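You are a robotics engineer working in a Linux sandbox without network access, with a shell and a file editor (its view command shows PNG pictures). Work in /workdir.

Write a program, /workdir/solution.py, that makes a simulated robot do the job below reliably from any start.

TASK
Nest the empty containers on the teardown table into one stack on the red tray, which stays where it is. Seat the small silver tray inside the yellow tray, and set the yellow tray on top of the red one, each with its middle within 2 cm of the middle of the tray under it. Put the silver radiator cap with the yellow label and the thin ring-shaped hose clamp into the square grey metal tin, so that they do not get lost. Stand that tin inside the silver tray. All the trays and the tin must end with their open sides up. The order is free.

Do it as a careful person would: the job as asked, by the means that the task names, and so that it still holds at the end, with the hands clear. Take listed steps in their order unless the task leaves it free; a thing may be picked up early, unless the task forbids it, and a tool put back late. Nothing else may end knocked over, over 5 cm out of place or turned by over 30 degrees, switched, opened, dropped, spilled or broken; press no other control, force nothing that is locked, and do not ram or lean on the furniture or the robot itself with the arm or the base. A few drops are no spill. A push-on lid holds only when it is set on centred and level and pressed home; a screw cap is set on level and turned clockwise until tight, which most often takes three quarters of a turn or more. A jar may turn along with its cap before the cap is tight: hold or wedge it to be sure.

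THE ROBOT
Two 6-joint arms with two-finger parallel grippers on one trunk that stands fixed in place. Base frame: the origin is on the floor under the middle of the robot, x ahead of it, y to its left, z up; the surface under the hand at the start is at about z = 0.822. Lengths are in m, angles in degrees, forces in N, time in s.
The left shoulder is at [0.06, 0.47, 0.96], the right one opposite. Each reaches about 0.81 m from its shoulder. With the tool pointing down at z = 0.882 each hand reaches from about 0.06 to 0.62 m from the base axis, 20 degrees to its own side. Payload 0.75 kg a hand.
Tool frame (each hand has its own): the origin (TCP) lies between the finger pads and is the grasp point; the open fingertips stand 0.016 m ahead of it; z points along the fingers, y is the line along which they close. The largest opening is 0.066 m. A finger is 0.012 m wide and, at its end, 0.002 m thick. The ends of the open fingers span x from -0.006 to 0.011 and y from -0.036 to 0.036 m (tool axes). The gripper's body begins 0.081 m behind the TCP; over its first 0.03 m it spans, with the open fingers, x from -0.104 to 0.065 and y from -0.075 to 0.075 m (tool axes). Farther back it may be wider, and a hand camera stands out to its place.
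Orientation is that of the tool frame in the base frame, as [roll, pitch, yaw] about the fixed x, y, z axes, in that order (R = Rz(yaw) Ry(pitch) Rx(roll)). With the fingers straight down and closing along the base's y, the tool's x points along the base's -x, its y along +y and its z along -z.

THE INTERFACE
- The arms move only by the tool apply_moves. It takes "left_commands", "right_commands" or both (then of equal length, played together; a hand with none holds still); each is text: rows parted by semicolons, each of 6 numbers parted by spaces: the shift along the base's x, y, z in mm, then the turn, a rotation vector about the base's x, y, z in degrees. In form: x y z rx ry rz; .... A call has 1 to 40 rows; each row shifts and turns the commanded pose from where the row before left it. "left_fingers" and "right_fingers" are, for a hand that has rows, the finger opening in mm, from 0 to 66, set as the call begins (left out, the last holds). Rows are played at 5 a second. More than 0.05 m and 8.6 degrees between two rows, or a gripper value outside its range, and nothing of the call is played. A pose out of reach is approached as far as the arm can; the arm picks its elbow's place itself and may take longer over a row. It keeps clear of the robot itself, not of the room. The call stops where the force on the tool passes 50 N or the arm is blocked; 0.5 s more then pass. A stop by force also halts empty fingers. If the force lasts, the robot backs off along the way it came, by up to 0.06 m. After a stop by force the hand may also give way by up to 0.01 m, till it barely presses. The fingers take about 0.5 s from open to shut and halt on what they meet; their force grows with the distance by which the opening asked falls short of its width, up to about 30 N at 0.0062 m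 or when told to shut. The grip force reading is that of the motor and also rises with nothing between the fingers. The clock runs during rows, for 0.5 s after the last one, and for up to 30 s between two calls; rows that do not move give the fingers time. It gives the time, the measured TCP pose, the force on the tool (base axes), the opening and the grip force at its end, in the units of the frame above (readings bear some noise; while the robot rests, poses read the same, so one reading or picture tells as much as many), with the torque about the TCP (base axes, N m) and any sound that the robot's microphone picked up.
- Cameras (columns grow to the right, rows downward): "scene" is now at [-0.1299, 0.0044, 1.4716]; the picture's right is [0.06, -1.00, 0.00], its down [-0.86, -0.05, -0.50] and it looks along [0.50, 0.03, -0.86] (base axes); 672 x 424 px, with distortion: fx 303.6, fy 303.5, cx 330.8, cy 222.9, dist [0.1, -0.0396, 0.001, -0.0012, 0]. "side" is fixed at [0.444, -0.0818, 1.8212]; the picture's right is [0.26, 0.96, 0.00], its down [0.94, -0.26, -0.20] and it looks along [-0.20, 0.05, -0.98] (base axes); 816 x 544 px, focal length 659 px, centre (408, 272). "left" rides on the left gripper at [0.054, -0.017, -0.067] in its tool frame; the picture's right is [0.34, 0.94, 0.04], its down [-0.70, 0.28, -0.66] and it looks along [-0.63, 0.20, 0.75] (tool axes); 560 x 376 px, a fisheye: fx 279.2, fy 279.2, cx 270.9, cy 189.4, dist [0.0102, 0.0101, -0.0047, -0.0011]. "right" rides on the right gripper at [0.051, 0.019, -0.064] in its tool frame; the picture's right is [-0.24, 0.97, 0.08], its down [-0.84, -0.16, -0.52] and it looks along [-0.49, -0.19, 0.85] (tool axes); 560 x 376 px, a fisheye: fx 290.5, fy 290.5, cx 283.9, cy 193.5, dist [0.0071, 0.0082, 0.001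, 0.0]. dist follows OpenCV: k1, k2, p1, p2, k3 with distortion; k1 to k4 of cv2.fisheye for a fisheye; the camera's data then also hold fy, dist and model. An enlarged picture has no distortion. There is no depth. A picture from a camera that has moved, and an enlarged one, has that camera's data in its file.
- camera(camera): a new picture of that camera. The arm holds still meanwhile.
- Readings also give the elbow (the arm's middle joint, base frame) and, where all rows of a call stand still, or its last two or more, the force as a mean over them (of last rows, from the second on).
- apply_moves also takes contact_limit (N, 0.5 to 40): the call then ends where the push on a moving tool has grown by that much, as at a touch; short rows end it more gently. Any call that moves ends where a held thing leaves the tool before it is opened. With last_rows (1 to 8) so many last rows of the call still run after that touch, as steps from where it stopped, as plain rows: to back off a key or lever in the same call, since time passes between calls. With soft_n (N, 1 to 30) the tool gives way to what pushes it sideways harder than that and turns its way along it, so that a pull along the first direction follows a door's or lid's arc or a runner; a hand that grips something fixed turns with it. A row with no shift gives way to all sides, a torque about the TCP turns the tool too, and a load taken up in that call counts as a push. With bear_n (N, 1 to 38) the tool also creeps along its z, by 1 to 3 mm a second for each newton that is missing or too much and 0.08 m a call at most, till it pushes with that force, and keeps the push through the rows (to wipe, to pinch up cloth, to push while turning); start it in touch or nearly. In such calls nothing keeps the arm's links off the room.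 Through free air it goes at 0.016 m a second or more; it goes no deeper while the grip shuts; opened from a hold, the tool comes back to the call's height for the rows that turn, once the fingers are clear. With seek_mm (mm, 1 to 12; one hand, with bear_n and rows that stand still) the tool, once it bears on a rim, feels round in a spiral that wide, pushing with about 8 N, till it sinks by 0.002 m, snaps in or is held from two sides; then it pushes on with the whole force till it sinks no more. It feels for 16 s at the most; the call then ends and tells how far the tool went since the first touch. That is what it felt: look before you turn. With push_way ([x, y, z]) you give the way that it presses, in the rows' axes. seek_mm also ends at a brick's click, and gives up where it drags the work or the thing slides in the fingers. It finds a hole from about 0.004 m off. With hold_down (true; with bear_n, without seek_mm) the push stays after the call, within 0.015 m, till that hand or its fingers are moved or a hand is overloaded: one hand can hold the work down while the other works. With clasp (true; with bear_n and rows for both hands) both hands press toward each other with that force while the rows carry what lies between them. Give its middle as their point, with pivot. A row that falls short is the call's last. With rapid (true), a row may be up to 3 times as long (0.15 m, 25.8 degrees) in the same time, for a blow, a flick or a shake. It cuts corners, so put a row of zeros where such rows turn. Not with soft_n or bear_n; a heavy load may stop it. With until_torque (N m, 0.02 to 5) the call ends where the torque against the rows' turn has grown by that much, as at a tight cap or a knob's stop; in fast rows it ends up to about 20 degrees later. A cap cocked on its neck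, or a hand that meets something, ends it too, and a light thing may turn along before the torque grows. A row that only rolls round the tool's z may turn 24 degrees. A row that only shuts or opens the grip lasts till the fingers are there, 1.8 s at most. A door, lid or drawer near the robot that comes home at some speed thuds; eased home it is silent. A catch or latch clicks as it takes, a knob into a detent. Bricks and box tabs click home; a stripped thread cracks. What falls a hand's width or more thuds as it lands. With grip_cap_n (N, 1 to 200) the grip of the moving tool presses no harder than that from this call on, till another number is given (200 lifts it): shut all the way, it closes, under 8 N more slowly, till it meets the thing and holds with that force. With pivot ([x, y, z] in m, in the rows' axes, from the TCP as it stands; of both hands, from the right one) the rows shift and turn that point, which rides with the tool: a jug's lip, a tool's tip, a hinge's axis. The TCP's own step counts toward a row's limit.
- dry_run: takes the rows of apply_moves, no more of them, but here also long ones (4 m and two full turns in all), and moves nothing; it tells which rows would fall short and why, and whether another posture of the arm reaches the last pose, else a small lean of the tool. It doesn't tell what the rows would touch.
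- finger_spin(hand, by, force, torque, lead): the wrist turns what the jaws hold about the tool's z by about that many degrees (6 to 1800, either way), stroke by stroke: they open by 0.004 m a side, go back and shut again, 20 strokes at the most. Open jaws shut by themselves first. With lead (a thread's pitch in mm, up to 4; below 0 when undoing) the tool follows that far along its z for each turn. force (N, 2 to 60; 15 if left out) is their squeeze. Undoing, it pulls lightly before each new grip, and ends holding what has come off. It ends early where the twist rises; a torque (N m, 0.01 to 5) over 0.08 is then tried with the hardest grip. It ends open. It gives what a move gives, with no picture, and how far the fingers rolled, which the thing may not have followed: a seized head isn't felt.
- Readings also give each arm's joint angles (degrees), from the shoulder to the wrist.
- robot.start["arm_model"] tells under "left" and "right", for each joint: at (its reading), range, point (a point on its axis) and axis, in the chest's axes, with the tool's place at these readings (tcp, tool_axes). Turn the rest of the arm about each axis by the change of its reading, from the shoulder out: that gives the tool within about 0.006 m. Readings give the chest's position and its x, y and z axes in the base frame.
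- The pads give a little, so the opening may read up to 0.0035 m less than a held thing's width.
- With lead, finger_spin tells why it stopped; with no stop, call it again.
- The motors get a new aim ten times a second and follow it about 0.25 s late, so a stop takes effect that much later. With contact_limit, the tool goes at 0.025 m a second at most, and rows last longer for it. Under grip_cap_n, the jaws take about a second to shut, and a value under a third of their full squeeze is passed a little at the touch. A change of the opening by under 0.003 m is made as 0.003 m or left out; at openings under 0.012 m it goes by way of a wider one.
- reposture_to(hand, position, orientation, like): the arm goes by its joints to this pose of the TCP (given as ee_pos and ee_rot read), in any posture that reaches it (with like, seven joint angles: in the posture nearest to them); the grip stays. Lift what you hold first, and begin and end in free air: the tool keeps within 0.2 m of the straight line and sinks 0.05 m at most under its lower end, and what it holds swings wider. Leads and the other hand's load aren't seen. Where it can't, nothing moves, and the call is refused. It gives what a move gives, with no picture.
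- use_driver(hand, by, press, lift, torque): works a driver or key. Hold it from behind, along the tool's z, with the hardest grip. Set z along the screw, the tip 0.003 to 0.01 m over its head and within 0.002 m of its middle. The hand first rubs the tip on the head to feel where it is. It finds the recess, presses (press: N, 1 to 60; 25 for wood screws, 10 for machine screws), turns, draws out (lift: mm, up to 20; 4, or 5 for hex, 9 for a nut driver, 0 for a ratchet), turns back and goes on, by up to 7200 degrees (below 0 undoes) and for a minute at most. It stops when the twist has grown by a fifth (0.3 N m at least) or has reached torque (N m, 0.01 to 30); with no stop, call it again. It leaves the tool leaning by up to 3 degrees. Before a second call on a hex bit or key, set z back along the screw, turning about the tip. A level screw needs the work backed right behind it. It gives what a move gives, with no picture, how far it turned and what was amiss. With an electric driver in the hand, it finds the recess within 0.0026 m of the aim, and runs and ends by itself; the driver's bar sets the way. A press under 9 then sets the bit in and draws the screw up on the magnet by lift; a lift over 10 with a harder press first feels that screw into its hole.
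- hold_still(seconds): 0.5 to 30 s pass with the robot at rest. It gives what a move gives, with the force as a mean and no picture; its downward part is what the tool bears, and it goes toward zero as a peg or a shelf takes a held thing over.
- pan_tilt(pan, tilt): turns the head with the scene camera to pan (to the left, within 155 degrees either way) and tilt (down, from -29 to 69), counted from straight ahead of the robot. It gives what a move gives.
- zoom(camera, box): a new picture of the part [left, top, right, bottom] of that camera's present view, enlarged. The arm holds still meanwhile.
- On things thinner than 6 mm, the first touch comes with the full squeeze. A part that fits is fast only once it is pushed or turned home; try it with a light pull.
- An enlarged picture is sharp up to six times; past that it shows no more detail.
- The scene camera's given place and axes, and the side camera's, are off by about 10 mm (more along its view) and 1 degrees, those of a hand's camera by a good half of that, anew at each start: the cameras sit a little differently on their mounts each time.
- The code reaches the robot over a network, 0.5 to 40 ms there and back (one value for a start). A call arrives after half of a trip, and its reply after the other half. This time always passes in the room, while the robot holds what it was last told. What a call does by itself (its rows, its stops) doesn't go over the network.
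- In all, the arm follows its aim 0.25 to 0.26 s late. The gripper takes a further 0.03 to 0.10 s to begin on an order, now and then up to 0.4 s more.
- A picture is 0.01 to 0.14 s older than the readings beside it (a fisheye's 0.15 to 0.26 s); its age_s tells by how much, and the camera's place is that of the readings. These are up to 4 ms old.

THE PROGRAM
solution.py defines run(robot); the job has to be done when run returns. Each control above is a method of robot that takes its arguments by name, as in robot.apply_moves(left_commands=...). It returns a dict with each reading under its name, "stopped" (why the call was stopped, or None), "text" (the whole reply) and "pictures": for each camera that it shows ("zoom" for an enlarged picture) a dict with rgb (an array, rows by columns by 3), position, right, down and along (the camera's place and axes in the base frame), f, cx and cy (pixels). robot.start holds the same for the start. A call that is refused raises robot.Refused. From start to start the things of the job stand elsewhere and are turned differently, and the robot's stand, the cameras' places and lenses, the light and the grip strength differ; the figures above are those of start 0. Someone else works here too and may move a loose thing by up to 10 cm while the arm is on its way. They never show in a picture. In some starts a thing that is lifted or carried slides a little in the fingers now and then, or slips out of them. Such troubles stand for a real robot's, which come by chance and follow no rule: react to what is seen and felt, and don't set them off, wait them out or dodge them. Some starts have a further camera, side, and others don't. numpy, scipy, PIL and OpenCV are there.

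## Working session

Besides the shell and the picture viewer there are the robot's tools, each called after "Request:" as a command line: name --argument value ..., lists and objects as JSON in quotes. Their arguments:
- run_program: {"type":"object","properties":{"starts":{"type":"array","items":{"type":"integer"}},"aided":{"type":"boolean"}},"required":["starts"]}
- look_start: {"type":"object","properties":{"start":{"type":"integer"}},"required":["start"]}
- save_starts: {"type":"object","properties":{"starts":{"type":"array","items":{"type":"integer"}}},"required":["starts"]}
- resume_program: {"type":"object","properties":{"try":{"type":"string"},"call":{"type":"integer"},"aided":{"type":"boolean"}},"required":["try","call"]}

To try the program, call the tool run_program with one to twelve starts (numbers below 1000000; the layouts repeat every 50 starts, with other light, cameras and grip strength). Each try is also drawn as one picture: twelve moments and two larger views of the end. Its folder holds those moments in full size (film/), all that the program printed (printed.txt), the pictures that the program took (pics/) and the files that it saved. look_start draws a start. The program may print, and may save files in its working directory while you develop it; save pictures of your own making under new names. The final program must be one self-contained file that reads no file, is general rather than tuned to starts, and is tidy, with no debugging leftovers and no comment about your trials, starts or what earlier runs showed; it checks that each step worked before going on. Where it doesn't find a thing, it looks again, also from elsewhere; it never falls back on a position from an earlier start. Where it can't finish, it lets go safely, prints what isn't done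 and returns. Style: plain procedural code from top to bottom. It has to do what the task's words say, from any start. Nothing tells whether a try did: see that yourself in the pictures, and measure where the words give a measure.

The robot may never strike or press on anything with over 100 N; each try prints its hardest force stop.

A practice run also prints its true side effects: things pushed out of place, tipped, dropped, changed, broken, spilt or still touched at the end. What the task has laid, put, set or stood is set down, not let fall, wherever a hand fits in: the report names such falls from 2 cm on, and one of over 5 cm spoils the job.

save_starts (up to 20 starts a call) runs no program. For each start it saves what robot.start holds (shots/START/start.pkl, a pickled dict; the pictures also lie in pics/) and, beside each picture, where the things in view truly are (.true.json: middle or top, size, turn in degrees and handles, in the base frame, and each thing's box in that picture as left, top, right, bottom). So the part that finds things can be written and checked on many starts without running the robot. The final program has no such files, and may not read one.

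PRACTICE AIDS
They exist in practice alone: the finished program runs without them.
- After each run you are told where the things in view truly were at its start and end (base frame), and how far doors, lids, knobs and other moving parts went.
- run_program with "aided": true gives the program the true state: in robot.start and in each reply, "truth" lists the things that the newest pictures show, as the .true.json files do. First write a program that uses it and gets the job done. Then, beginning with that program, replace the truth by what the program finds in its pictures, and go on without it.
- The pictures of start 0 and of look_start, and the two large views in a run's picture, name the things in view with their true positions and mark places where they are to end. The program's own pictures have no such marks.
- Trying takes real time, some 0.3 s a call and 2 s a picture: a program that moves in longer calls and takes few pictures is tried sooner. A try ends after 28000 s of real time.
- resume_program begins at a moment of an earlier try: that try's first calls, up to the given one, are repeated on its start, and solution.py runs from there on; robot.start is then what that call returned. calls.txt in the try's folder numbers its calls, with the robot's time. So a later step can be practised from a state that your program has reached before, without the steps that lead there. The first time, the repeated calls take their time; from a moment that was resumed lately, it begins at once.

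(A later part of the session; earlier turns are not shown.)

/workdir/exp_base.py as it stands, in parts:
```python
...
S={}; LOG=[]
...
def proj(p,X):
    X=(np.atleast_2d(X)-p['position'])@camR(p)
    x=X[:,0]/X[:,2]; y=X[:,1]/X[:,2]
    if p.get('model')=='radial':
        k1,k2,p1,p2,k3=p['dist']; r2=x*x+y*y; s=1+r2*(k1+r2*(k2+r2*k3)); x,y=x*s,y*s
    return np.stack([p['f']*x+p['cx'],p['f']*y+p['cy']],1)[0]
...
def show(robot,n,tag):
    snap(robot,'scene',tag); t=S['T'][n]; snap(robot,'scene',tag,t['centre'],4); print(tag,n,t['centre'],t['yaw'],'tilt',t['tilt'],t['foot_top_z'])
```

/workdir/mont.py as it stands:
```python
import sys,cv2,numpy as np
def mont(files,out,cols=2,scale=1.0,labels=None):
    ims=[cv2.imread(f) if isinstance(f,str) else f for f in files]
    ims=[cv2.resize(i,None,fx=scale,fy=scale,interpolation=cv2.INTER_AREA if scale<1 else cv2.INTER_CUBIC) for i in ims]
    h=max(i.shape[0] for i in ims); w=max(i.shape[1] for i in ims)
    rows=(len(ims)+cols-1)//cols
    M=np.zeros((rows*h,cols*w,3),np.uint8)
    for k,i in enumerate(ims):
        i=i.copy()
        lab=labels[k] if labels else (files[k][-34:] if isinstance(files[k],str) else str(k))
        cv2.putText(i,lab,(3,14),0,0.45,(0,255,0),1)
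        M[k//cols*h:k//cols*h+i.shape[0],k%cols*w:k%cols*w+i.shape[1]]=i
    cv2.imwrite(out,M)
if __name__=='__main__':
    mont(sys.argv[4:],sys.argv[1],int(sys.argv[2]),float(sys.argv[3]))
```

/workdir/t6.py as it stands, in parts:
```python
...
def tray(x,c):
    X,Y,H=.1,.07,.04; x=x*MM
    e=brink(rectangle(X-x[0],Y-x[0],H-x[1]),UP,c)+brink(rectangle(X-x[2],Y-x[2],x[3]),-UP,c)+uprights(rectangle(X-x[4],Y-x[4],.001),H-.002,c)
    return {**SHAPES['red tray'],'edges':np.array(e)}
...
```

View /workdir/v/a.png

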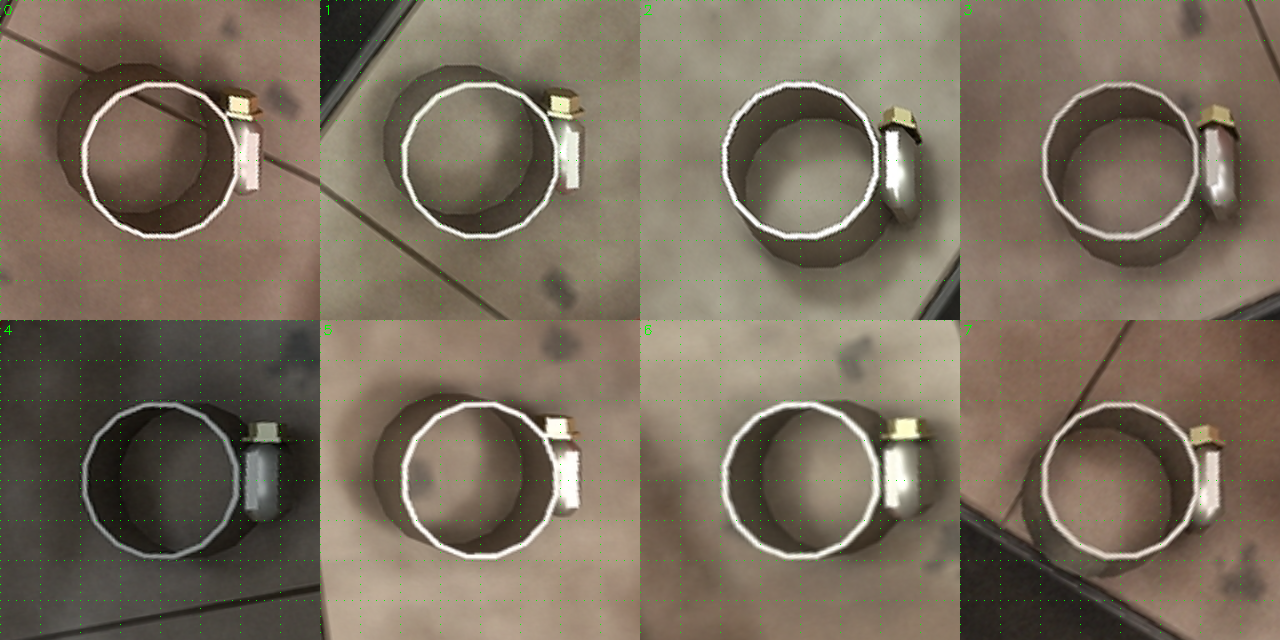

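```bash
cd /workdir && cp -r src src_old && cat > src/a_geometry.py <<'E'
"""Puts the cap and the clamp into the tin and nests the trays and the tin on the red tray.

Things are found by fitting edge models to the pictures. Each one is moved by a planned grip and
steered by the cameras. After every move the robot looks again, and does next whatever is not yet
as it should be.
"""
from itertools import product
from types import SimpleNamespace

import cv2
import numpy as np
from scipy.spatial.transform import Rotation

MM = 0.001
DEG = np.pi / 180
inv = np.linalg.inv
norm = np.linalg.norm


# ---------------------------------------------------------------------------------------------
# Poses are 4 x 4 matrices; most helpers also take stacks of them. A step is a shift and a
# rotation vector in base axes, and a doubt is the covariance of a step.
# ---------------------------------------------------------------------------------------------

def frame(position=(0, 0, 0), turn=(0, 0, 0)):
    """The pose with this position and rotation vector."""
    position, turn = np.broadcast_arrays(np.asarray(position, float), np.asarray(turn, float))
    stack = position.shape[:-1]
    pose = np.tile(np.eye(4), stack + (1, 1))
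    pose[..., :3, :3] = Rotation.from_rotvec(turn.reshape(-1, 3).copy()).as_matrix().reshape(stack + (3, 3))
    pose[..., :3, 3] = position
    return pose


def level(x, y, z, yaw):
    """An upright pose."""
    x, y, z, yaw = np.broadcast_arrays(x, y, z, yaw)
    return frame(np.stack([x, y, z], -1), np.stack([0 * yaw, 0 * yaw, yaw], -1))


def placed(pose, points):
    return points @ np.swapaxes(pose[..., :3, :3], -1, -2) + pose[..., None, :3, 3]


def raised(pose, height):
    return level(0, 0, height, 0) @ pose


def yaw_of(pose):
    return np.arctan2(pose[..., 1, 0], pose[..., 0, 0])


def tilt_of(pose):
    return np.arccos(np.clip(pose[..., 2, 2], -1, 1))


def nudged(pose, step):
    """The pose shifted by step[:3] and turned about its own origin by step[3:]."""
    step = np.asarray(step, float)
    result = frame(turn=step[..., 3:]) @ pose
    result[..., :3, 3] = pose[..., :3, 3] + step[..., :3]
    return result


def step_between(first, second):
    """The step that nudges the first pose into the second."""
    turn = Rotation.from_matrix(second[:3, :3] @ first[:3, :3].T).as_rotvec()
    return np.r_[second[:3, 3] - first[:3, 3], turn]


def straight(first, second):
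    """Poses along the straight way from the first pose to the second."""
    return nudged(first, np.linspace(0, 1, 9)[:, None] * step_between(first, second))


def spread(across, up, tilt, yaw):
    """A doubt, from standard deviations in millimetres and degrees."""
    return np.diag(np.square([across * MM, across * MM, up * MM, tilt * DEG, tilt * DEG, yaw * DEG]))


def lever(first, second):
    """Turns a small step of the first pose into that of a second pose which is fixed to it."""
    result = np.eye(6)
    result[:3, 3:] = np.cross(second[:3, 3] - first[:3, 3], np.eye(3))
    return result

E
cat > src/b_shapes.py <<'E'

# ---------------------------------------------------------------------------------------------
# Shapes. A thing's origin is the middle of its foot. Its "blocks" (lowest and highest corner)
# fill its body. Its "edges" are short pieces, each of six vectors: the middle, half of the run,
# the normals of the two faces that meet there, a way across the edge, and the mix of red, green
# and blue that grows along that way (all zero where any change counts). It looks the same again
# after a turn by its "period". Shapes are drawn up in millimetres.
# ---------------------------------------------------------------------------------------------

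UP = np.array([0.0, 0.0, 1.0])
ANY = np.zeros(3)
BRIGHT = np.ones(3) / 3
RED = np.array([0.5, -0.5, 0.0])
YELLOW = np.array([0.0, 0.6, -0.6])
WALL = 4 * MM


def edge(start, end, faces, way, mix, piece=9):
    count = max(1, round(norm(end - start) / piece))
    half = (end - start) / (2 * count)
    return [[(start + (2 * i + 1) * half) * MM, half * MM, *faces, way, mix] for i in range(count)]


def rectangle(half_x, half_y, z):
    return np.array([[half_x, half_y, z], [-half_x, half_y, z], [-half_x, -half_y, z], [half_x, -half_y, z]])


def circle(radius, z):
    angle = np.arange(24) * 15 * DEG
    return np.stack([radius * np.cos(angle), radius * np.sin(angle), np.full(24, z)], 1)


def sides(loop):
    """Start, end and outward normal of each side of an anticlockwise loop."""
    return [(a, b, np.cross(b - a, UP) / norm(b - a)) for a, b in zip(loop, np.roll(loop, -1, 0))]


def brink(loop, flat, mix):
    """Edges between a flat face and its walls; they count only where they are in silhouette."""
    return [e for a, b, out in sides(loop) for e in edge(a, b, (flat, out), -flat - out, mix)]


def uprights(loop, height, mix):
    walls = sides(loop)
    return [e for (a, _, out), (_, _, before) in zip(walls, walls[-1:] + walls)
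            for e in edge(a, a + height * UP, (out, before), -out - before, mix)]


def border(loop, mix, piece=9):
    """Edges round a patch that has more of the mix; they show from anywhere above."""
    return [e for a, b, out in sides(loop) for e in edge(a, b, (UP, -UP), -out, mix, piece)]


def make_shape(size, period, edges, blocks):
    return SimpleNamespace(size=np.array(size) * MM, period=period * DEG, edges=np.array(edges),
                           blocks=np.reshape(blocks, (-1, 2, 3)) * MM)


def container(length, width, height, colour=ANY):
    """An open box: a coloured one shows by its outline, a metal one mainly by its shining rim."""
    x, y, wall = length / 2, width / 2, WALL / MM
    rounding, bevel = 0.25, 0.85
    foot = rectangle(x - rounding, y - rounding, rounding)
    if colour.any():
        edges = brink(rectangle(x - rounding, y - rounding, height - rounding), UP, colour)
    else:
        edges = border(rectangle(x - bevel, y - bevel, height - rounding), BRIGHT)
        edges += border(rectangle(x - wall + bevel, y - wall + bevel, height - rounding), -BRIGHT)
    edges += brink(foot, -UP, colour) + uprights(foot, height - 2 * rounding, colour)
    blocks = [[-x, -y, 0, x, y, wall],
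              [-x, -y, 0, wall - x, y, height], [x - wall, -y, 0, x, y, height],
              [-x, -y, 0, x, wall - y, height], [-x, y - wall, 0, x, y, height]]
    return make_shape([length, width, height], 90 if length == width else 180, edges, blocks)


def radiator_cap():
    """A disc with a label and two ears, standing on its plug."""
    edges = border(circle(19.9, 24.1), ANY) + border(rectangle(13, 6, 25.5), 2 * YELLOW, 4)
    edges += brink(circle(21.3, 12.6), -UP, ANY)
    edges += [e for e in border(rectangle(31.4, 7.4, 21.3), ANY, 4.5) if abs(e[0][0]) > 24 * MM]
    blocks = [[-32, -8, 17, 32, 8, 21], [-19, -10, 13, 19, 10, 24], [-10, -19, 13, 10, 19, 24],
              [-11, -11, 0, 11, 11, 13]]
    return make_shape([66, 45, 26], 180, edges, blocks)


def hose_clamp():
    """A ring with a shining rim; its screw lies toward +x."""
    edges = border(circle(19.9, 12), BRIGHT) + border(circle(18.4, 12), -BRIGHT) + brink(circle(19.9, 0), -UP, ANY)
    edges += [e for e in border(rectangle(3, 12, 8.5) + [23.5, 2.5, 0], BRIGHT, 3) if e[0][0] > 21 * MM]
    return make_shape([40, 40, 12], 360, edges, [[20, -10, 2, 26, 14, 9]])


SHAPES = {
    "red tray": container(200, 140, 40, RED),
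    "yellow tray": container(200, 140, 40, YELLOW),
    "silver tray": container(130, 100, 28),
    "tin": container(80, 80, 70),
    "cap": radiator_cap(),
    "clamp": hose_clamp(),
}
PARTS = ("cap", "clamp")
FINGERTIP = np.array([4.4, 0, 16]) * MM


def finger_section(opening, back):
    """Corners of the +y finger this far back from its tip, in the tool frame."""
    front, rear = 9.4 + 0.203 * back, -0.6 - 0.351 * back
    inner, outer = opening / 2 + 0.13 + 0.093 * back, opening / 2 + 1.72 + 0.423 * min(back, 55)
    if back > 50:
        front = 31
    return np.array([[x, y, 16 - back] for x, y in ((front, inner), (front, outer), (rear, outer), (rear, inner))])


def hand_blocks(opening):
    """Blocks that fill the gripper's body and its fingers, at an opening in millimetres."""
    blocks = [[[-104, -75, -250], [65, 75, -81]]]
    for back in range(0, 96, 8):
        corners = np.r_[finger_section(opening, back), finger_section(opening, back + 8)]
        blocks += [[side.min(0), side.max(0)] for side in (corners, corners * [1, -1, 1])]
    return np.array(blocks) * MM


def finger_shape(opening):
    """The outline of both fingers' ends."""
    edges = []
    for mirror in (1, -1):
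        tip, root = (finger_section(opening, back) * [1, mirror, 1] for back in (0, 40))
        faces = mirror * np.cross(root - tip, np.roll(root, -1, 0) - root)
        faces /= norm(faces, axis=1, keepdims=True)
        for k in range(4):
            edges += edge(tip[k], root[k], (faces[k - 1], faces[k]), -faces[k - 1] - faces[k], -BRIGHT, 4.3)
            edges += edge(tip[k], tip[(k + 1) % 4], (UP, faces[k]), -UP - faces[k], -BRIGHT, 2)
    return make_shape([0, 0, 0], 360, edges, [])

E
cat > src/c_vision.py <<'E'

# ---------------------------------------------------------------------------------------------
# Pictures, and fitting shapes to them. A fit holds a pose, how well its edges match (0 to 1)
# and the information that the picture gives about the pose (an inverse doubt).
# ---------------------------------------------------------------------------------------------

def make_view(picture):
    pose = frame(picture["position"])
    pose[:3, :3] = Rotation.from_matrix(np.transpose([picture[k] for k in ("right", "down", "along")])).as_matrix()
    image = cv2.GaussianBlur(picture["rgb"].astype(np.float32), (0, 0), 0.6)
    return SimpleNamespace(pose=pose, image=image, size=np.array(image.shape[1::-1]), maps={},
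                           focal=np.array([picture["f"], picture.get("fy", picture["f"])]),
                           centre=np.array([picture["cx"], picture["cy"]]),
                           model=picture.get("model"), dist=picture.get("dist"))


def project(view, points):
    """The pixels at which points of the base frame show."""
    local = (points - view.pose[:3, 3]) @ view.pose[:3, :3]
    radius, depth = np.hypot(local[..., 0], local[..., 1]) + 1e-9, local[..., 2]
    if view.model == "fisheye":
        angle = np.arctan2(radius, depth)
        scale = angle * np.polyval([*view.dist[::-1], 1], np.minimum(angle, 1.3) ** 2) / radius
    else:
        scale = 1 / np.maximum(depth, MM)
        if view.model == "radial":
            scale = scale * np.polyval([view.dist[1], view.dist[0], 1], (radius * scale) ** 2)
    return view.focal * local[..., :2] * scale[..., None] + view.centre


def in_picture(view, pixels):
    inside = ((pixels > 3) & (pixels < view.size - 4)).all(-1)
    if view.model == "fisheye":
        inside &= norm((pixels - view.centre) / view.focal, axis=-1) < 1.05
    return inside


def hidden(view, points, bodies):
    """Which points the bodies (pose, blocks, margin) hide from the camera."""
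    result = np.zeros(len(points), bool)
    for pose, blocks, margin in bodies:
        start = placed(inv(pose), points)[:, None]
        way = (inv(pose) @ view.pose)[:3, 3] - start + 1e-12
        low, high = (blocks[:, 0] - margin - start) / way, (blocks[:, 1] + margin - start) / way
        enter, leave = np.minimum(low, high).max(-1), np.maximum(low, high).min(-1)
        result |= ((leave > np.maximum(enter, 0)) & (leave < 1)).any(1)
    return result


def facing_edges(view, shape, pose):
    """The edges that would show if the thing were alone in the picture."""
    to_eye = (inv(pose) @ view.pose)[:3, 3] - shape.edges[:, 0]
    edges = shape.edges[(to_eye * shape.edges[:, 2]).sum(1) * (to_eye * shape.edges[:, 3]).sum(1) < 0]
    return edges[~hidden(view, placed(pose, edges[:, 0]), [(pose, shape.blocks, -0.8 * MM)])]


def visible_edges(view, shape, pose, bodies):
    edges = facing_edges(view, shape, pose)
    middles = placed(pose, edges[:, 0])
    return edges[~hidden(view, middles, bodies) & in_picture(view, project(view, middles))]


def drawn_edges(view, edges, pose):
    """Middle, half run and way across of each edge, in pixels."""
    middle = project(view, placed(pose, edges[:, 0]))
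    run = project(view, placed(pose, edges[:, 0] + edges[:, 1])) - middle
    normal = run[:, ::-1] * [1, -1] / (norm(run, axis=1, keepdims=True) + 1e-9)
    way = project(view, placed(pose, edges[:, 0] + MM * edges[:, 4])) - middle
    return middle, run, np.where((way * normal).sum(1, keepdims=True) < 0, -normal, normal)


def sample(image, pixels):
    flat = pixels.reshape(len(pixels), -1, 2).astype(np.float32)
    values = cv2.remap(image, flat, None, cv2.INTER_LINEAR, borderMode=cv2.BORDER_REPLICATE)
    return values.reshape(pixels.shape[:-1] + image.shape[2:])


def changes_across(view, edges, pose, reach):
    """Offsets and strengths (0 to 1) of the picture's sharp changes within reach pixels of each edge."""
    middle, run, normal = drawn_edges(view, edges, pose)
    across = np.arange(-reach - 1, reach + 1.1, 0.5)
    along = np.linspace(-0.85, 0.85, 7)[:, None] * run[:, None]
    pixels = (middle[:, None] + across[:, None] * normal[:, None])[:, :, None] + along[:, None]
    profile = sample(view.image, pixels).mean(2)
    slope = (profile[:, 2:] - profile[:, :-2]) / (profile.mean((1, 2), keepdims=True) + 20)
    mix = edges[:, None, 5]
    slope = np.where(mix.any(2), np.maximum((slope * mix).sum(2), 0), norm(slope, axis=2) / 3 ** 0.5)
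    before, here, after = slope[:, :-2], slope[:, 1:-1], slope[:, 2:]
    peak = (here > before) & (here >= after)
    offsets = across[2:-2] + 0.25 * peak * (after - before) / np.maximum(2 * here - before - after, 1e-9)
    faint = np.maximum(0.035, 0.3 * here.max(1, keepdims=True))
    return middle, normal, offsets, peak * here ** 2 / (here ** 2 + faint ** 2)


def no_fit(pose):
    return SimpleNamespace(pose=pose, match=0.0, information=np.zeros((6, 6)))


def best_of(fits):
    return max(fits, key=lambda fit: fit.match, default=no_fit(np.eye(4)))


def refine(view, shape, pose, expected, doubt, bodies):
    """Draws the pose onto the nearest edges in the picture, held to the expected pose within the doubt."""
    for slack in (4, 2, 1, 0.7):
        edges = visible_edges(view, shape, pose, bodies)
        if len(edges) < 12:
            return no_fit(expected)
        middle, normal, offsets, strength = changes_across(view, edges, pose, 3 * slack + 1)
        for _ in range(4):
            trials = nudged(pose, np.r_[np.zeros((1, 6)), 1e-5 * np.eye(6)])
            moved = ((project(view, placed(trials, edges[:, 0])) - middle) * normal).sum(-1)
            slopes = (moved[1:] - moved[0]).T / 1e-5
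            misses = offsets - moved[0][:, None]
            pull = strength * np.exp(-0.5 * (misses / slack) ** 2)
            miss, weight = misses[np.arange(len(edges)), pull.argmax(1)], pull.max(1)
            information = slopes.T @ (weight[:, None] * slopes)
            gradient = slopes.T @ (weight * miss) - inv(doubt) @ step_between(expected, pose)
            pose = nudged(pose, np.linalg.solve(information + inv(doubt), gradient))
    return SimpleNamespace(pose=pose, match=weight.mean(), information=information)


def change_maps(view, mix, slack):
    """Nearness (0 to 255) to a sharp rise in the mix, one map for each of 16 directions."""
    if (mix, slack) in view.maps:
        return view.maps[mix, slack]
    if slack:
        disc = cv2.getStructuringElement(cv2.MORPH_ELLIPSE, (2 * slack + 1, 2 * slack + 1))
        maps = [cv2.GaussianBlur(cv2.dilate(sharp, disc), (0, 0), 0.6 * slack) for sharp in change_maps(view, mix, 0)]
    else:
        image = view.image @ np.float32(mix if any(mix) else BRIGHT)
        light = cv2.blur(view.image @ np.float32(BRIGHT), (9, 9)) + 20
        slope, angle = cv2.cartToPolar(*(cv2.Sobel(image, -1, *order) / (8 * light) for order in ((1, 0), (0, 1))))
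        strength = 255 * slope ** 2 / (slope ** 2 + 0.05 ** 2)
        shares = np.cos(np.arange(256) * np.pi / 128 - np.arange(16)[:, None] * np.pi / 8).astype(np.float32)
        shares = (np.maximum(shares, 0) if any(mix) else shares) ** 6
        direction = np.round(angle * 128 / np.pi).astype(int) % 256
        maps = [cv2.blur(np.uint8(strength * share[direction]), (3, 3)) for share in shares]
    view.maps[mix, slack] = np.array(maps)
    return view.maps[mix, slack]


def rough_match(view, edges, pose, pixels, slack):
    """How well the edges, turned much as at the pose, match at each set of pixels."""
    normal = drawn_edges(view, edges, pose)[2]
    direction = np.round(np.arctan2(normal[:, 1], normal[:, 0]) * 8 / np.pi).astype(int) % 16
    columns, rows = ((pixels[..., k] + 0.5).clip(0, view.size[k] - 1).astype(int) for k in (0, 1))
    total = 0
    for mix in set(map(tuple, edges[:, 5])):
        these = (edges[:, 5] == mix).all(1)
        total += change_maps(view, mix, slack)[direction[these], rows[:, these], columns[:, these]].sum(1)
    return total / (255 * len(edges))


def track(view, shape, expected, doubt, bodies=()):
    """The best fit of the shape within two or three standard deviations of the expected pose."""
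    edges = visible_edges(view, shape, expected, bodies)
    if len(edges) < 12:
        return no_fit(expected)
    random, root = np.random.default_rng(0), np.linalg.cholesky(doubt).T
    steps = random.normal(size=(4000, 6))
    for slack, jitter in ((5, 0.25), (3, 0.1), (2, 0.04), (2, 0)):
        pixels = project(view, placed(nudged(expected, steps @ root), edges[:, 0]))
        merit = rough_match(view, edges, expected, pixels, slack) - 0.003 * (steps ** 2).sum(1)
        best = steps[np.argsort(-merit)[:100]]
        steps = np.repeat(best, 15, 0) + jitter * random.normal(size=(1500, 6))
    starts = [expected, *nudged(expected, best[:60:15] @ root)]
    return best_of([refine(view, shape, start, expected, doubt, bodies) for start in starts])


def grid(x_values, y_values):
    return np.array([[x, y, 0] for x, y in product(x_values, y_values)])


def search(view, shape, middle, reach, bodies=()):
    """The best fits of the shape, turned any way, that stand level with the middle and within reach of it."""
    pixel = norm(middle - view.pose[:3, 3]) / view.focal[0]
    count = int(np.ceil(reach / 0.05))
    tiles = np.linspace(-reach, reach, 2 * count + 1)[1::2]
    inside = np.arange(-reach / count, reach / count, 4 * pixel)
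    shifts = grid(inside, inside)
    found = []
    for tile in middle + grid(tiles, tiles):
        pixels = project(view, tile + shifts)
        shown = in_picture(view, pixels)
        if not shown.any():
            continue
        offsets = pixels[shown] - project(view, tile)
        for pose in level(*tile, np.arange(0, shape.period, 12 * pixel / norm(shape.size[:2]))):
            edges = facing_edges(view, shape, pose)
            merit = rough_match(view, edges, pose, project(view, placed(pose, edges[:, 0])) + offsets[:, None], 3)
            found.append((merit.max(), frame(shifts[shown][merit.argmax()]) @ pose))
    starts = []
    for _, pose in sorted(found, key=lambda item: -item[0]):
        if len(starts) < 15 and sum(norm((pose - other)[:3, 3]) < 0.02 for other in starts) < 3:
            starts.append(pose)
    fits = [refine(view, shape, start, start, spread(15, 15, 1.5, 5), bodies) for start in starts]
    for fit in fits:
        fit.match *= min(1, 1.5 * len(visible_edges(view, shape, fit.pose, bodies)) / len(edges))
    return fits

E
cat > dev.py <<'E'
import glob,pickle,sys,time
for f in sorted(glob.glob('/workdir/src/*.py')): exec(compile(open(f).read(),f,'exec'))
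from mont import mont
np.set_printoptions(precision=1,suppress=True,linewidth=200,floatmode='fixed')
NM={'parts tray':'red tray','sorting tray':'yellow tray','bolt tray':'silver tray','screw tin':'tin','radiator cap':'cap','hose clamp':'clamp'}
MN={v:k for k,v in NM.items()}
def tpose(t):
    P=level(t['centre'][0],t['centre'][1],t['foot_top_z'][0],t['yaw']*DEG)
    if t['tilt']: P[2,3]=t['centre'][2]-t['size'][2]/2
    return P@frame([-0.004,0,0]) if t['name']=='hose clamp' else P
def draw(view,shape,pose,bodies=(),col=(0,255,0),im=None):
    if im is None: im=np.uint8(view.image[...,::-1]).copy()
    e=visible_edges(view,shape,pose,bodies)
    if len(e):
        m,r,n=drawn_edges(view,e,pose)
        for a,b in zip(m-0.5*r,m+0.5*r): cv2.line(im,tuple((a*16).astype(int)),tuple((b*16).astype(int)),col,1,cv2.LINE_AA,4)
    return im
def spose(S,h):
    P=frame(S[h+'_ee_pos']); P[:3,:3]=Rotation.from_euler('xyz',S[h+'_ee_rot'],degrees=True).as_matrix(); return P
U=np.r_[[1/MM]*3,[1/DEG]*3]
E
cat > t8.py <<'E'
from dev import *
for f in sorted(glob.glob('runs/005*/log.pkl')):
    L=pickle.load(open(f,'rb'))['LOG']; V=[make_view(l['pic']) for l in L if l['tag']=='survey']; T=L[0]['T']; t0=time.time(); out=[]
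    for n in SHAPES:
        F=[x for v in V for x in search(v,SHAPES[n],np.array([0.45,0,0.822]),0.7)]
        for v in V: v.maps={}
        P=tpose(T[MN[n]]); near=[x for x in F if norm((x.pose-P)[:2,3])<0.04]; far=[x for x in F if norm((x.pose-P)[:2,3])>=0.04]
        b=best_of(near); p=SHAPES[n].period
        out.append('%s %.2f/%.2f yaw %.0f'%(n[:3],b.match,best_of(far).match,((yaw_of(b.pose)-yaw_of(P)+p/2)%p-p/2)/DEG))
    print(f[14:16],' | '.join(out),'%.0fs'%(time.time()-t0))
E
python3 t8.py
```

```text
1/ red 0.89/0.39 yaw 0 | yel 0.90/0.38 yaw 0 | sil 0.77/0.56 yaw -1 | tin 0.72/0.50 yaw -0 | cap 0.84/0.41 yaw 1 | cla 0.81/0.45 yaw 0 31s
11 red 0.88/0.39 yaw 0 | yel 0.89/0.37 yaw 0 | sil 0.77/0.58 yaw -0 | tin 0.72/0.49 yaw 0 | cap 0.76/0.41 yaw 2 | cla 0.80/0.42 yaw 1 29s
14 red 0.91/0.53 yaw -0 | yel 0.73/0.38 yaw 1 | sil 0.71/0.50 yaw -0 | tin 0.79/0.41 yaw -1 | cap 0.79/0.40 yaw 1 | cla 0.82/0.45 yaw -1 32s
2/ red 0.90/0.55 yaw 1 | yel 0.89/0.38 yaw 1 | sil 0.70/0.64 yaw 1 | tin 0.71/0.47 yaw 1 | cap 0.78/0.45 yaw 1 | cla 0.80/0.45 yaw 1 28s
3/ red 0.89/0.36 yaw -0 | yel 0.75/0.39 yaw 0 | sil 0.65/0.52 yaw -0 | tin 0.79/0.46 yaw -1 | cap 0.79/0.41 yaw -0 | cla 0.84/0.46 yaw -1 29s
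4/ red 0.89/0.47 yaw 1 | yel 0.89/0.37 yaw 1 | sil 0.83/0.59 yaw 1 | tin 0.78/0.49 yaw 1 | cap 0.77/0.38 yaw 0 | cla 0.78/0.39 yaw 3 29s
5/ red 0.90/0.38 yaw 1 | yel 0.90/0.40 yaw 1 | sil 0.69/0.36 yaw 1 | tin 0.73/0.33 yaw 1 | cap 0.78/0.40 yaw 0 | cla 0.73/0.39 yaw 2 27s
8/ red 0.89/0.38 yaw -0 | yel 0.88/0.42 yaw -0 | sil 0.76/0.49 yaw 0 | tin 0.75/0.49 yaw 0 | cap 0.76/0.42 yaw -0 | cla 0.76/0.43 yaw 7 25s
```

```bash
cd /workdir && cat > t8b.py <<'E'
from dev import *
ims=[]
for s in (2,4):
    L=pickle.load(open(f'runs/005_start{s}/log.pkl','rb'))['LOG']; V=[make_view(l['pic']) for l in L if l['tag']=='survey']; T=L[0]['T']
    for v in V:
        im=None
        for n,c in (('silver tray',(0,255,0)),('tin',(255,0,255))):
            for x in search(v,SHAPES[n],np.array([0.45,0,0.822]),0.7):
                if x.match>0.45: im=draw(v,SHAPES[n],x.pose,(),c,im); print(s,n,x.pose[:3,3]*1000,'%.2f'%x.match)
        ims.append(im)
mont(ims,'v/a.png',2)
E
python3 t8b.py | uniq | head -30
```

```text
2 silver tray [379.7 262.9 812.4] 0.70
2 silver tray [379.8 263.0 812.3] 0.70
2 silver tray [683.6 128.1 811.2] 0.54
2 silver tray [685.6 128.3 809.7] 0.54
2 silver tray [685.4 128.3 809.8] 0.54
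2 silver tray [ 352.0 -103.6  823.5] 0.49
2 silver tray [ 352.3 -103.6  822.3] 0.49
2 silver tray [ 352.1 -103.6  823.2] 0.49
2 tin [360.5 -94.4 808.0] 0.47
2 silver tray [684.9 128.1 809.9] 0.64
2 silver tray [682.2 127.9 812.1] 0.64
2 silver tray [684.3 128.1 810.3] 0.64
2 tin [ 534.7 -305.2  814.1] 0.71
2 tin [ 534.8 -305.3  814.0] 0.71
2 tin [ 534.7 -305.2  814.1] 0.71
4 silver tray [306.4  37.7 808.1] 0.80
4 silver tray [307.3  38.2 806.8] 0.78
4 silver tray [306.5  37.7 808.1] 0.80
4 silver tray [620.7  77.8 789.7] 0.51
4 silver tray [620.5  77.8 789.9] 0.51
4 silver tray [573.3  90.5 837.4] 0.57
4 tin [267.6  16.2 809.1] 0.49
4 tin [267.6  16.2 809.0] 0.49
4 silver tray [299.8  38.8 817.6] 0.72
4 silver tray [299.7  38.2 817.6] 0.83
4 silver tray [317.4  37.8 792.6] 0.76
4 silver tray [603.6  77.3 804.5] 0.59
4 silver tray [604.1  77.3 804.1] 0.59
4 silver tray [602.9  77.2 805.2] 0.59
4 tin [ 416.1 -468.7  803.5] 0.78
```

View /workdir/v/a.png

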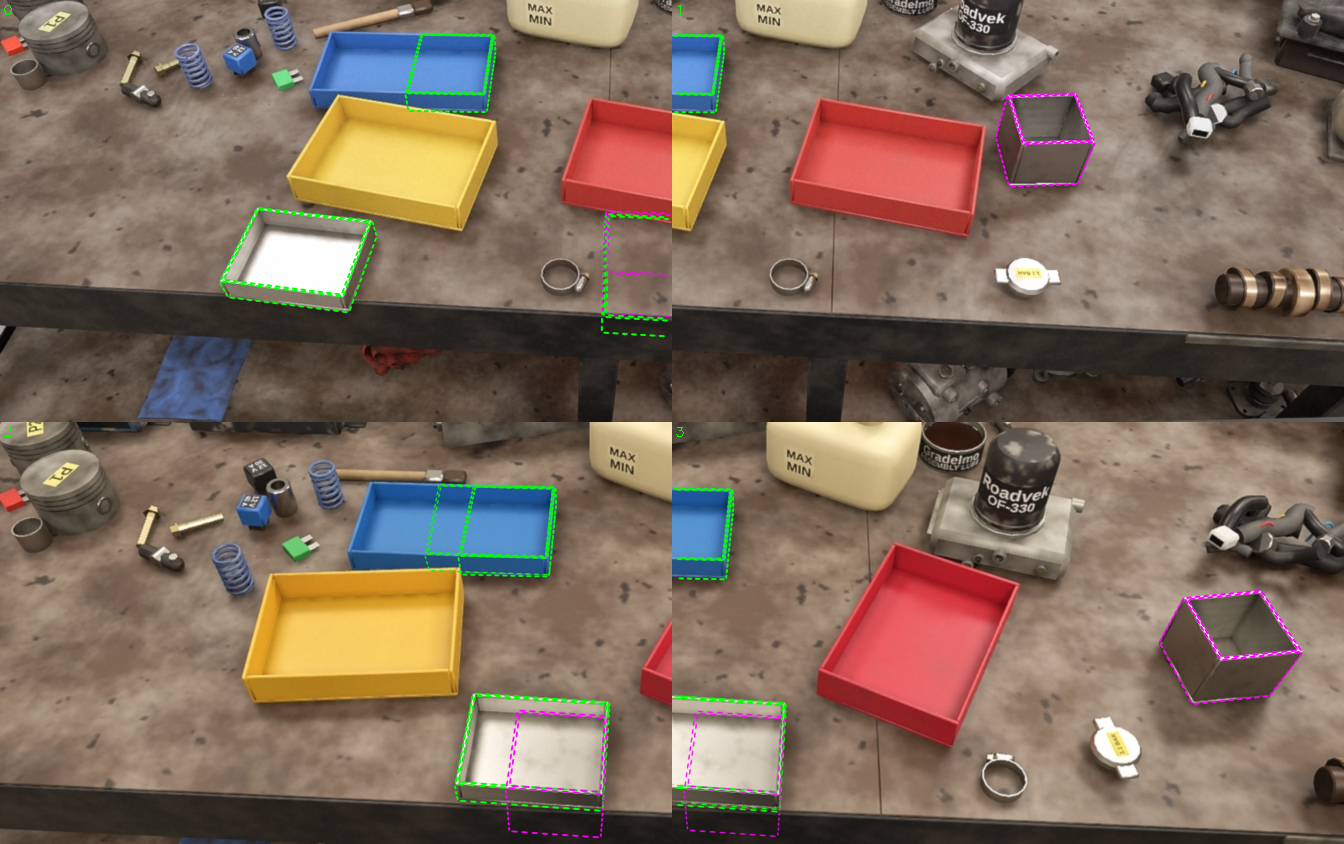

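```bash
cd /workdir && cat > t9.py <<'E'
from dev import *
CELL=2*MM; X0,Y0=0.15,-0.7; NX,NY=350,700
ims=[]
def disc(r): return cv2.getStructuringElement(cv2.MORPH_ELLIPSE,(2*r+1,2*r+1))
try: C=pickle.load(open('t9.pkl','rb'))
except: C={}
for f in sorted(glob.glob('runs/005*/log.pkl')):
    L=pickle.load(open(f,'rb'))['LOG']; V=[make_view(l['pic']) for l in L if l['tag']=='survey']; T=L[0]['T']
    if f not in C: C[f]={NM[l['tag'][5:]]:track(make_view(l['pic']),SHAPES[NM[l['tag'][5:]]],tpose(T[l['tag'][5:]]),spread(15,15,1,2)).pose for l in L if l['tag'].startswith('zoom')}
    W=C[f]; z=np.median([p[2,3] for p in W.values()])
    pts=grid(X0+CELL*np.arange(NX),Y0+CELL*np.arange(NY))+[0,0,z]
    top=np.zeros((NX,NY,3),np.float32)
    for v in [make_view(L[0]['pic'])]+V:
        px=project(v,pts).reshape(NX,NY,2); top=np.where(in_picture(v,px)[...,None],sample(v.image,px),top)
    known=hidden(v,pts-[0,0,0.001],[(W[n],np.array([[SHAPES[n].size*[-.5,-.5,0],SHAPES[n].size*[.5,.5,1]]]),0.004) for n in W]).reshape(NX,NY)
    known=cv2.dilate(np.uint8(known),disc(3))>0
    ring=(cv2.dilate(np.uint8(known),disc(20))>0)&~known
    lg=np.log(cv2.morphologyEx(top,cv2.MORPH_CLOSE,disc(3))+10); lg-=np.median(lg[ring],0)
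    b=lg.mean(2); ch=norm(lg-b[...,None],axis=2); g=cv2.morphologyEx(b,cv2.MORPH_GRADIENT,disc(1))
    m=((g>0.15)|(ch>0.16)|(b>0.45)|(b<-0.6))&~known
    m2=cv2.morphologyEx(cv2.morphologyEx(np.uint8(m),cv2.MORPH_CLOSE,disc(6)),cv2.MORPH_OPEN,disc(1))>0
    m2&=~known
    im=np.uint8(np.clip(top*110/np.median(top[ring]),0,255))[...,::-1].copy(); im[m2]=im[m2]//2+np.uint8([0,127,0]); im[known]//=2
    ims.append(im[::-1,::-1].copy())
pickle.dump(C,open('t9.pkl','wb'))
mont(ims,'v/a.png',2)
E
python3 t9.py
```

```text
(no output)
```

View /workdir/v/a.png

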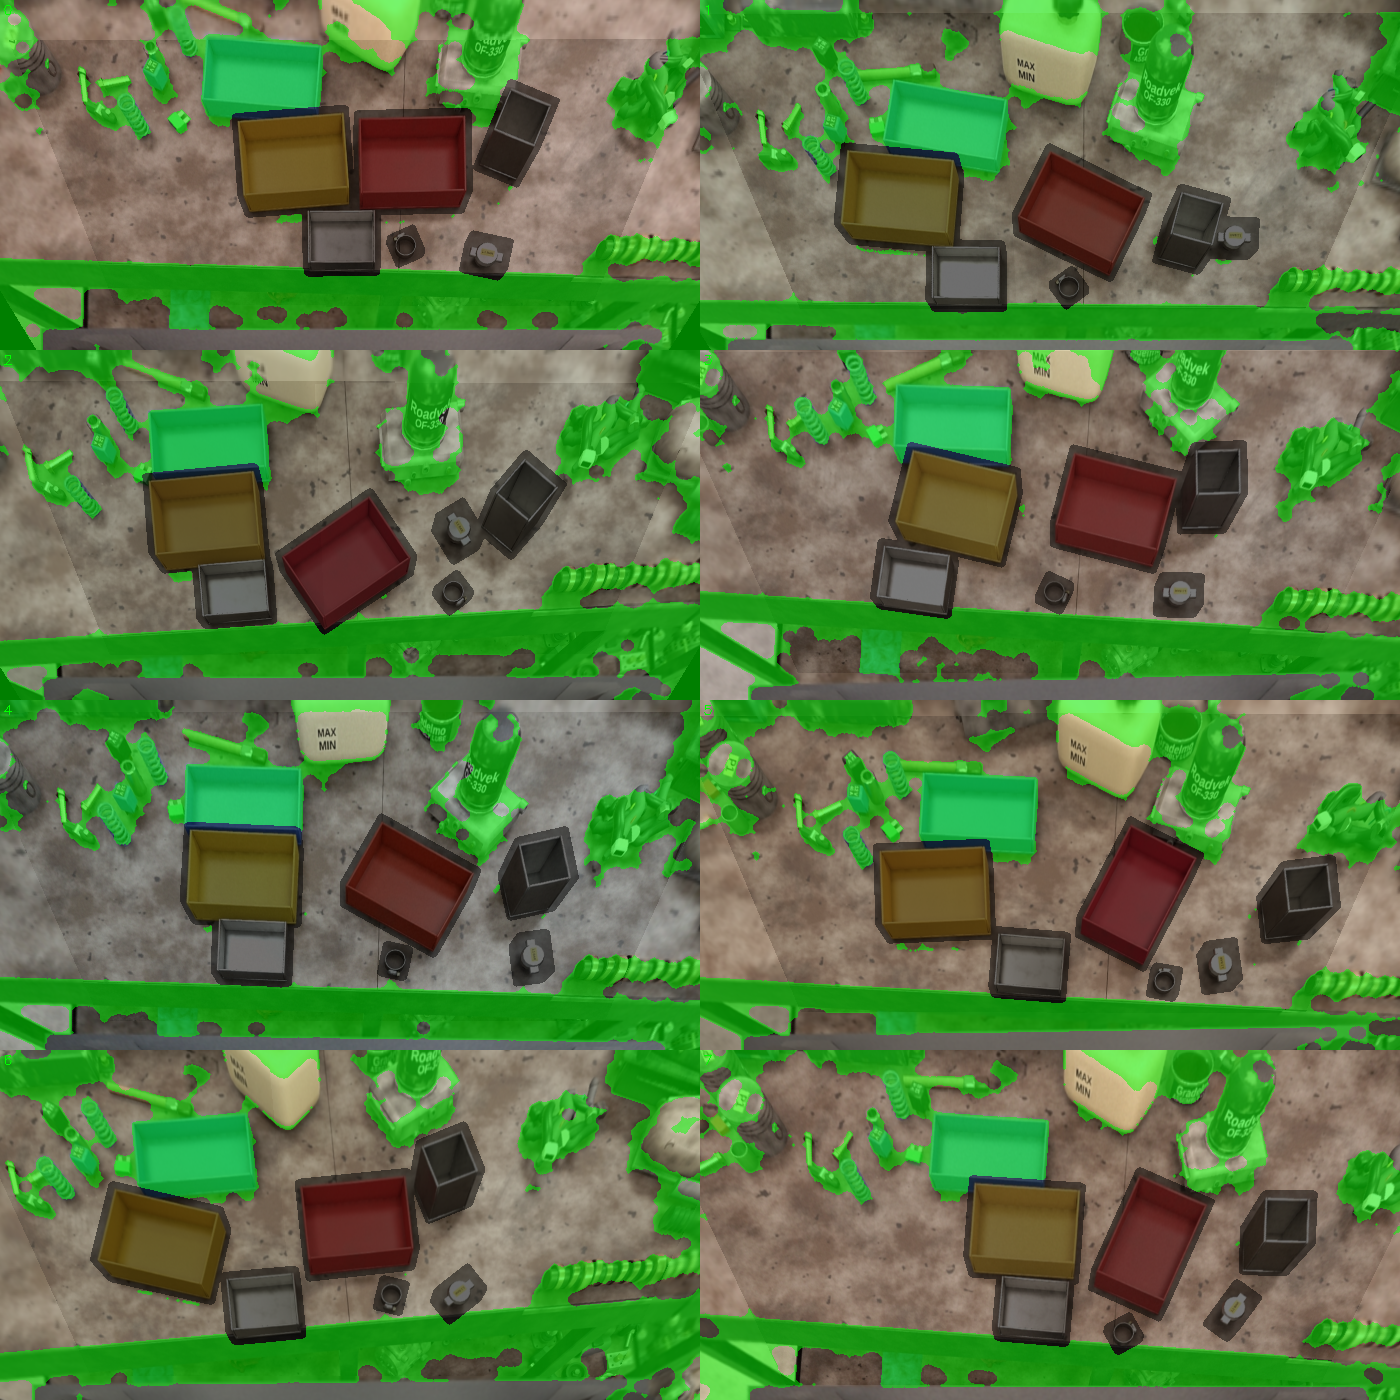

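```bash
cd /workdir && sed -i "s/for v in \[make_view(L\[0\]\['pic'\])\]+V:/for v in [make_view(L[0]['pic'])]:/; s/^    m2=cv2.morph.*/    m2=(cv2.morphologyEx(np.uint8(m),cv2.MORPH_CLOSE,disc(7))>0)\&~known; lab=cv2.connectedComponents(np.uint8(~m2),connectivity=4)[1]; m2=cv2.morphologyEx(np.uint8(~np.isin(lab,lab[known])),cv2.MORPH_OPEN,disc(2))>0/; s/g>0.15/g>0.12/" t9.py && sed -i "s#mont(ims,'v/a.png',2)#mont(ims,'v/a.png',2,0.75)#" t9.py && python3 t9.py
```

```text
(no output)
```

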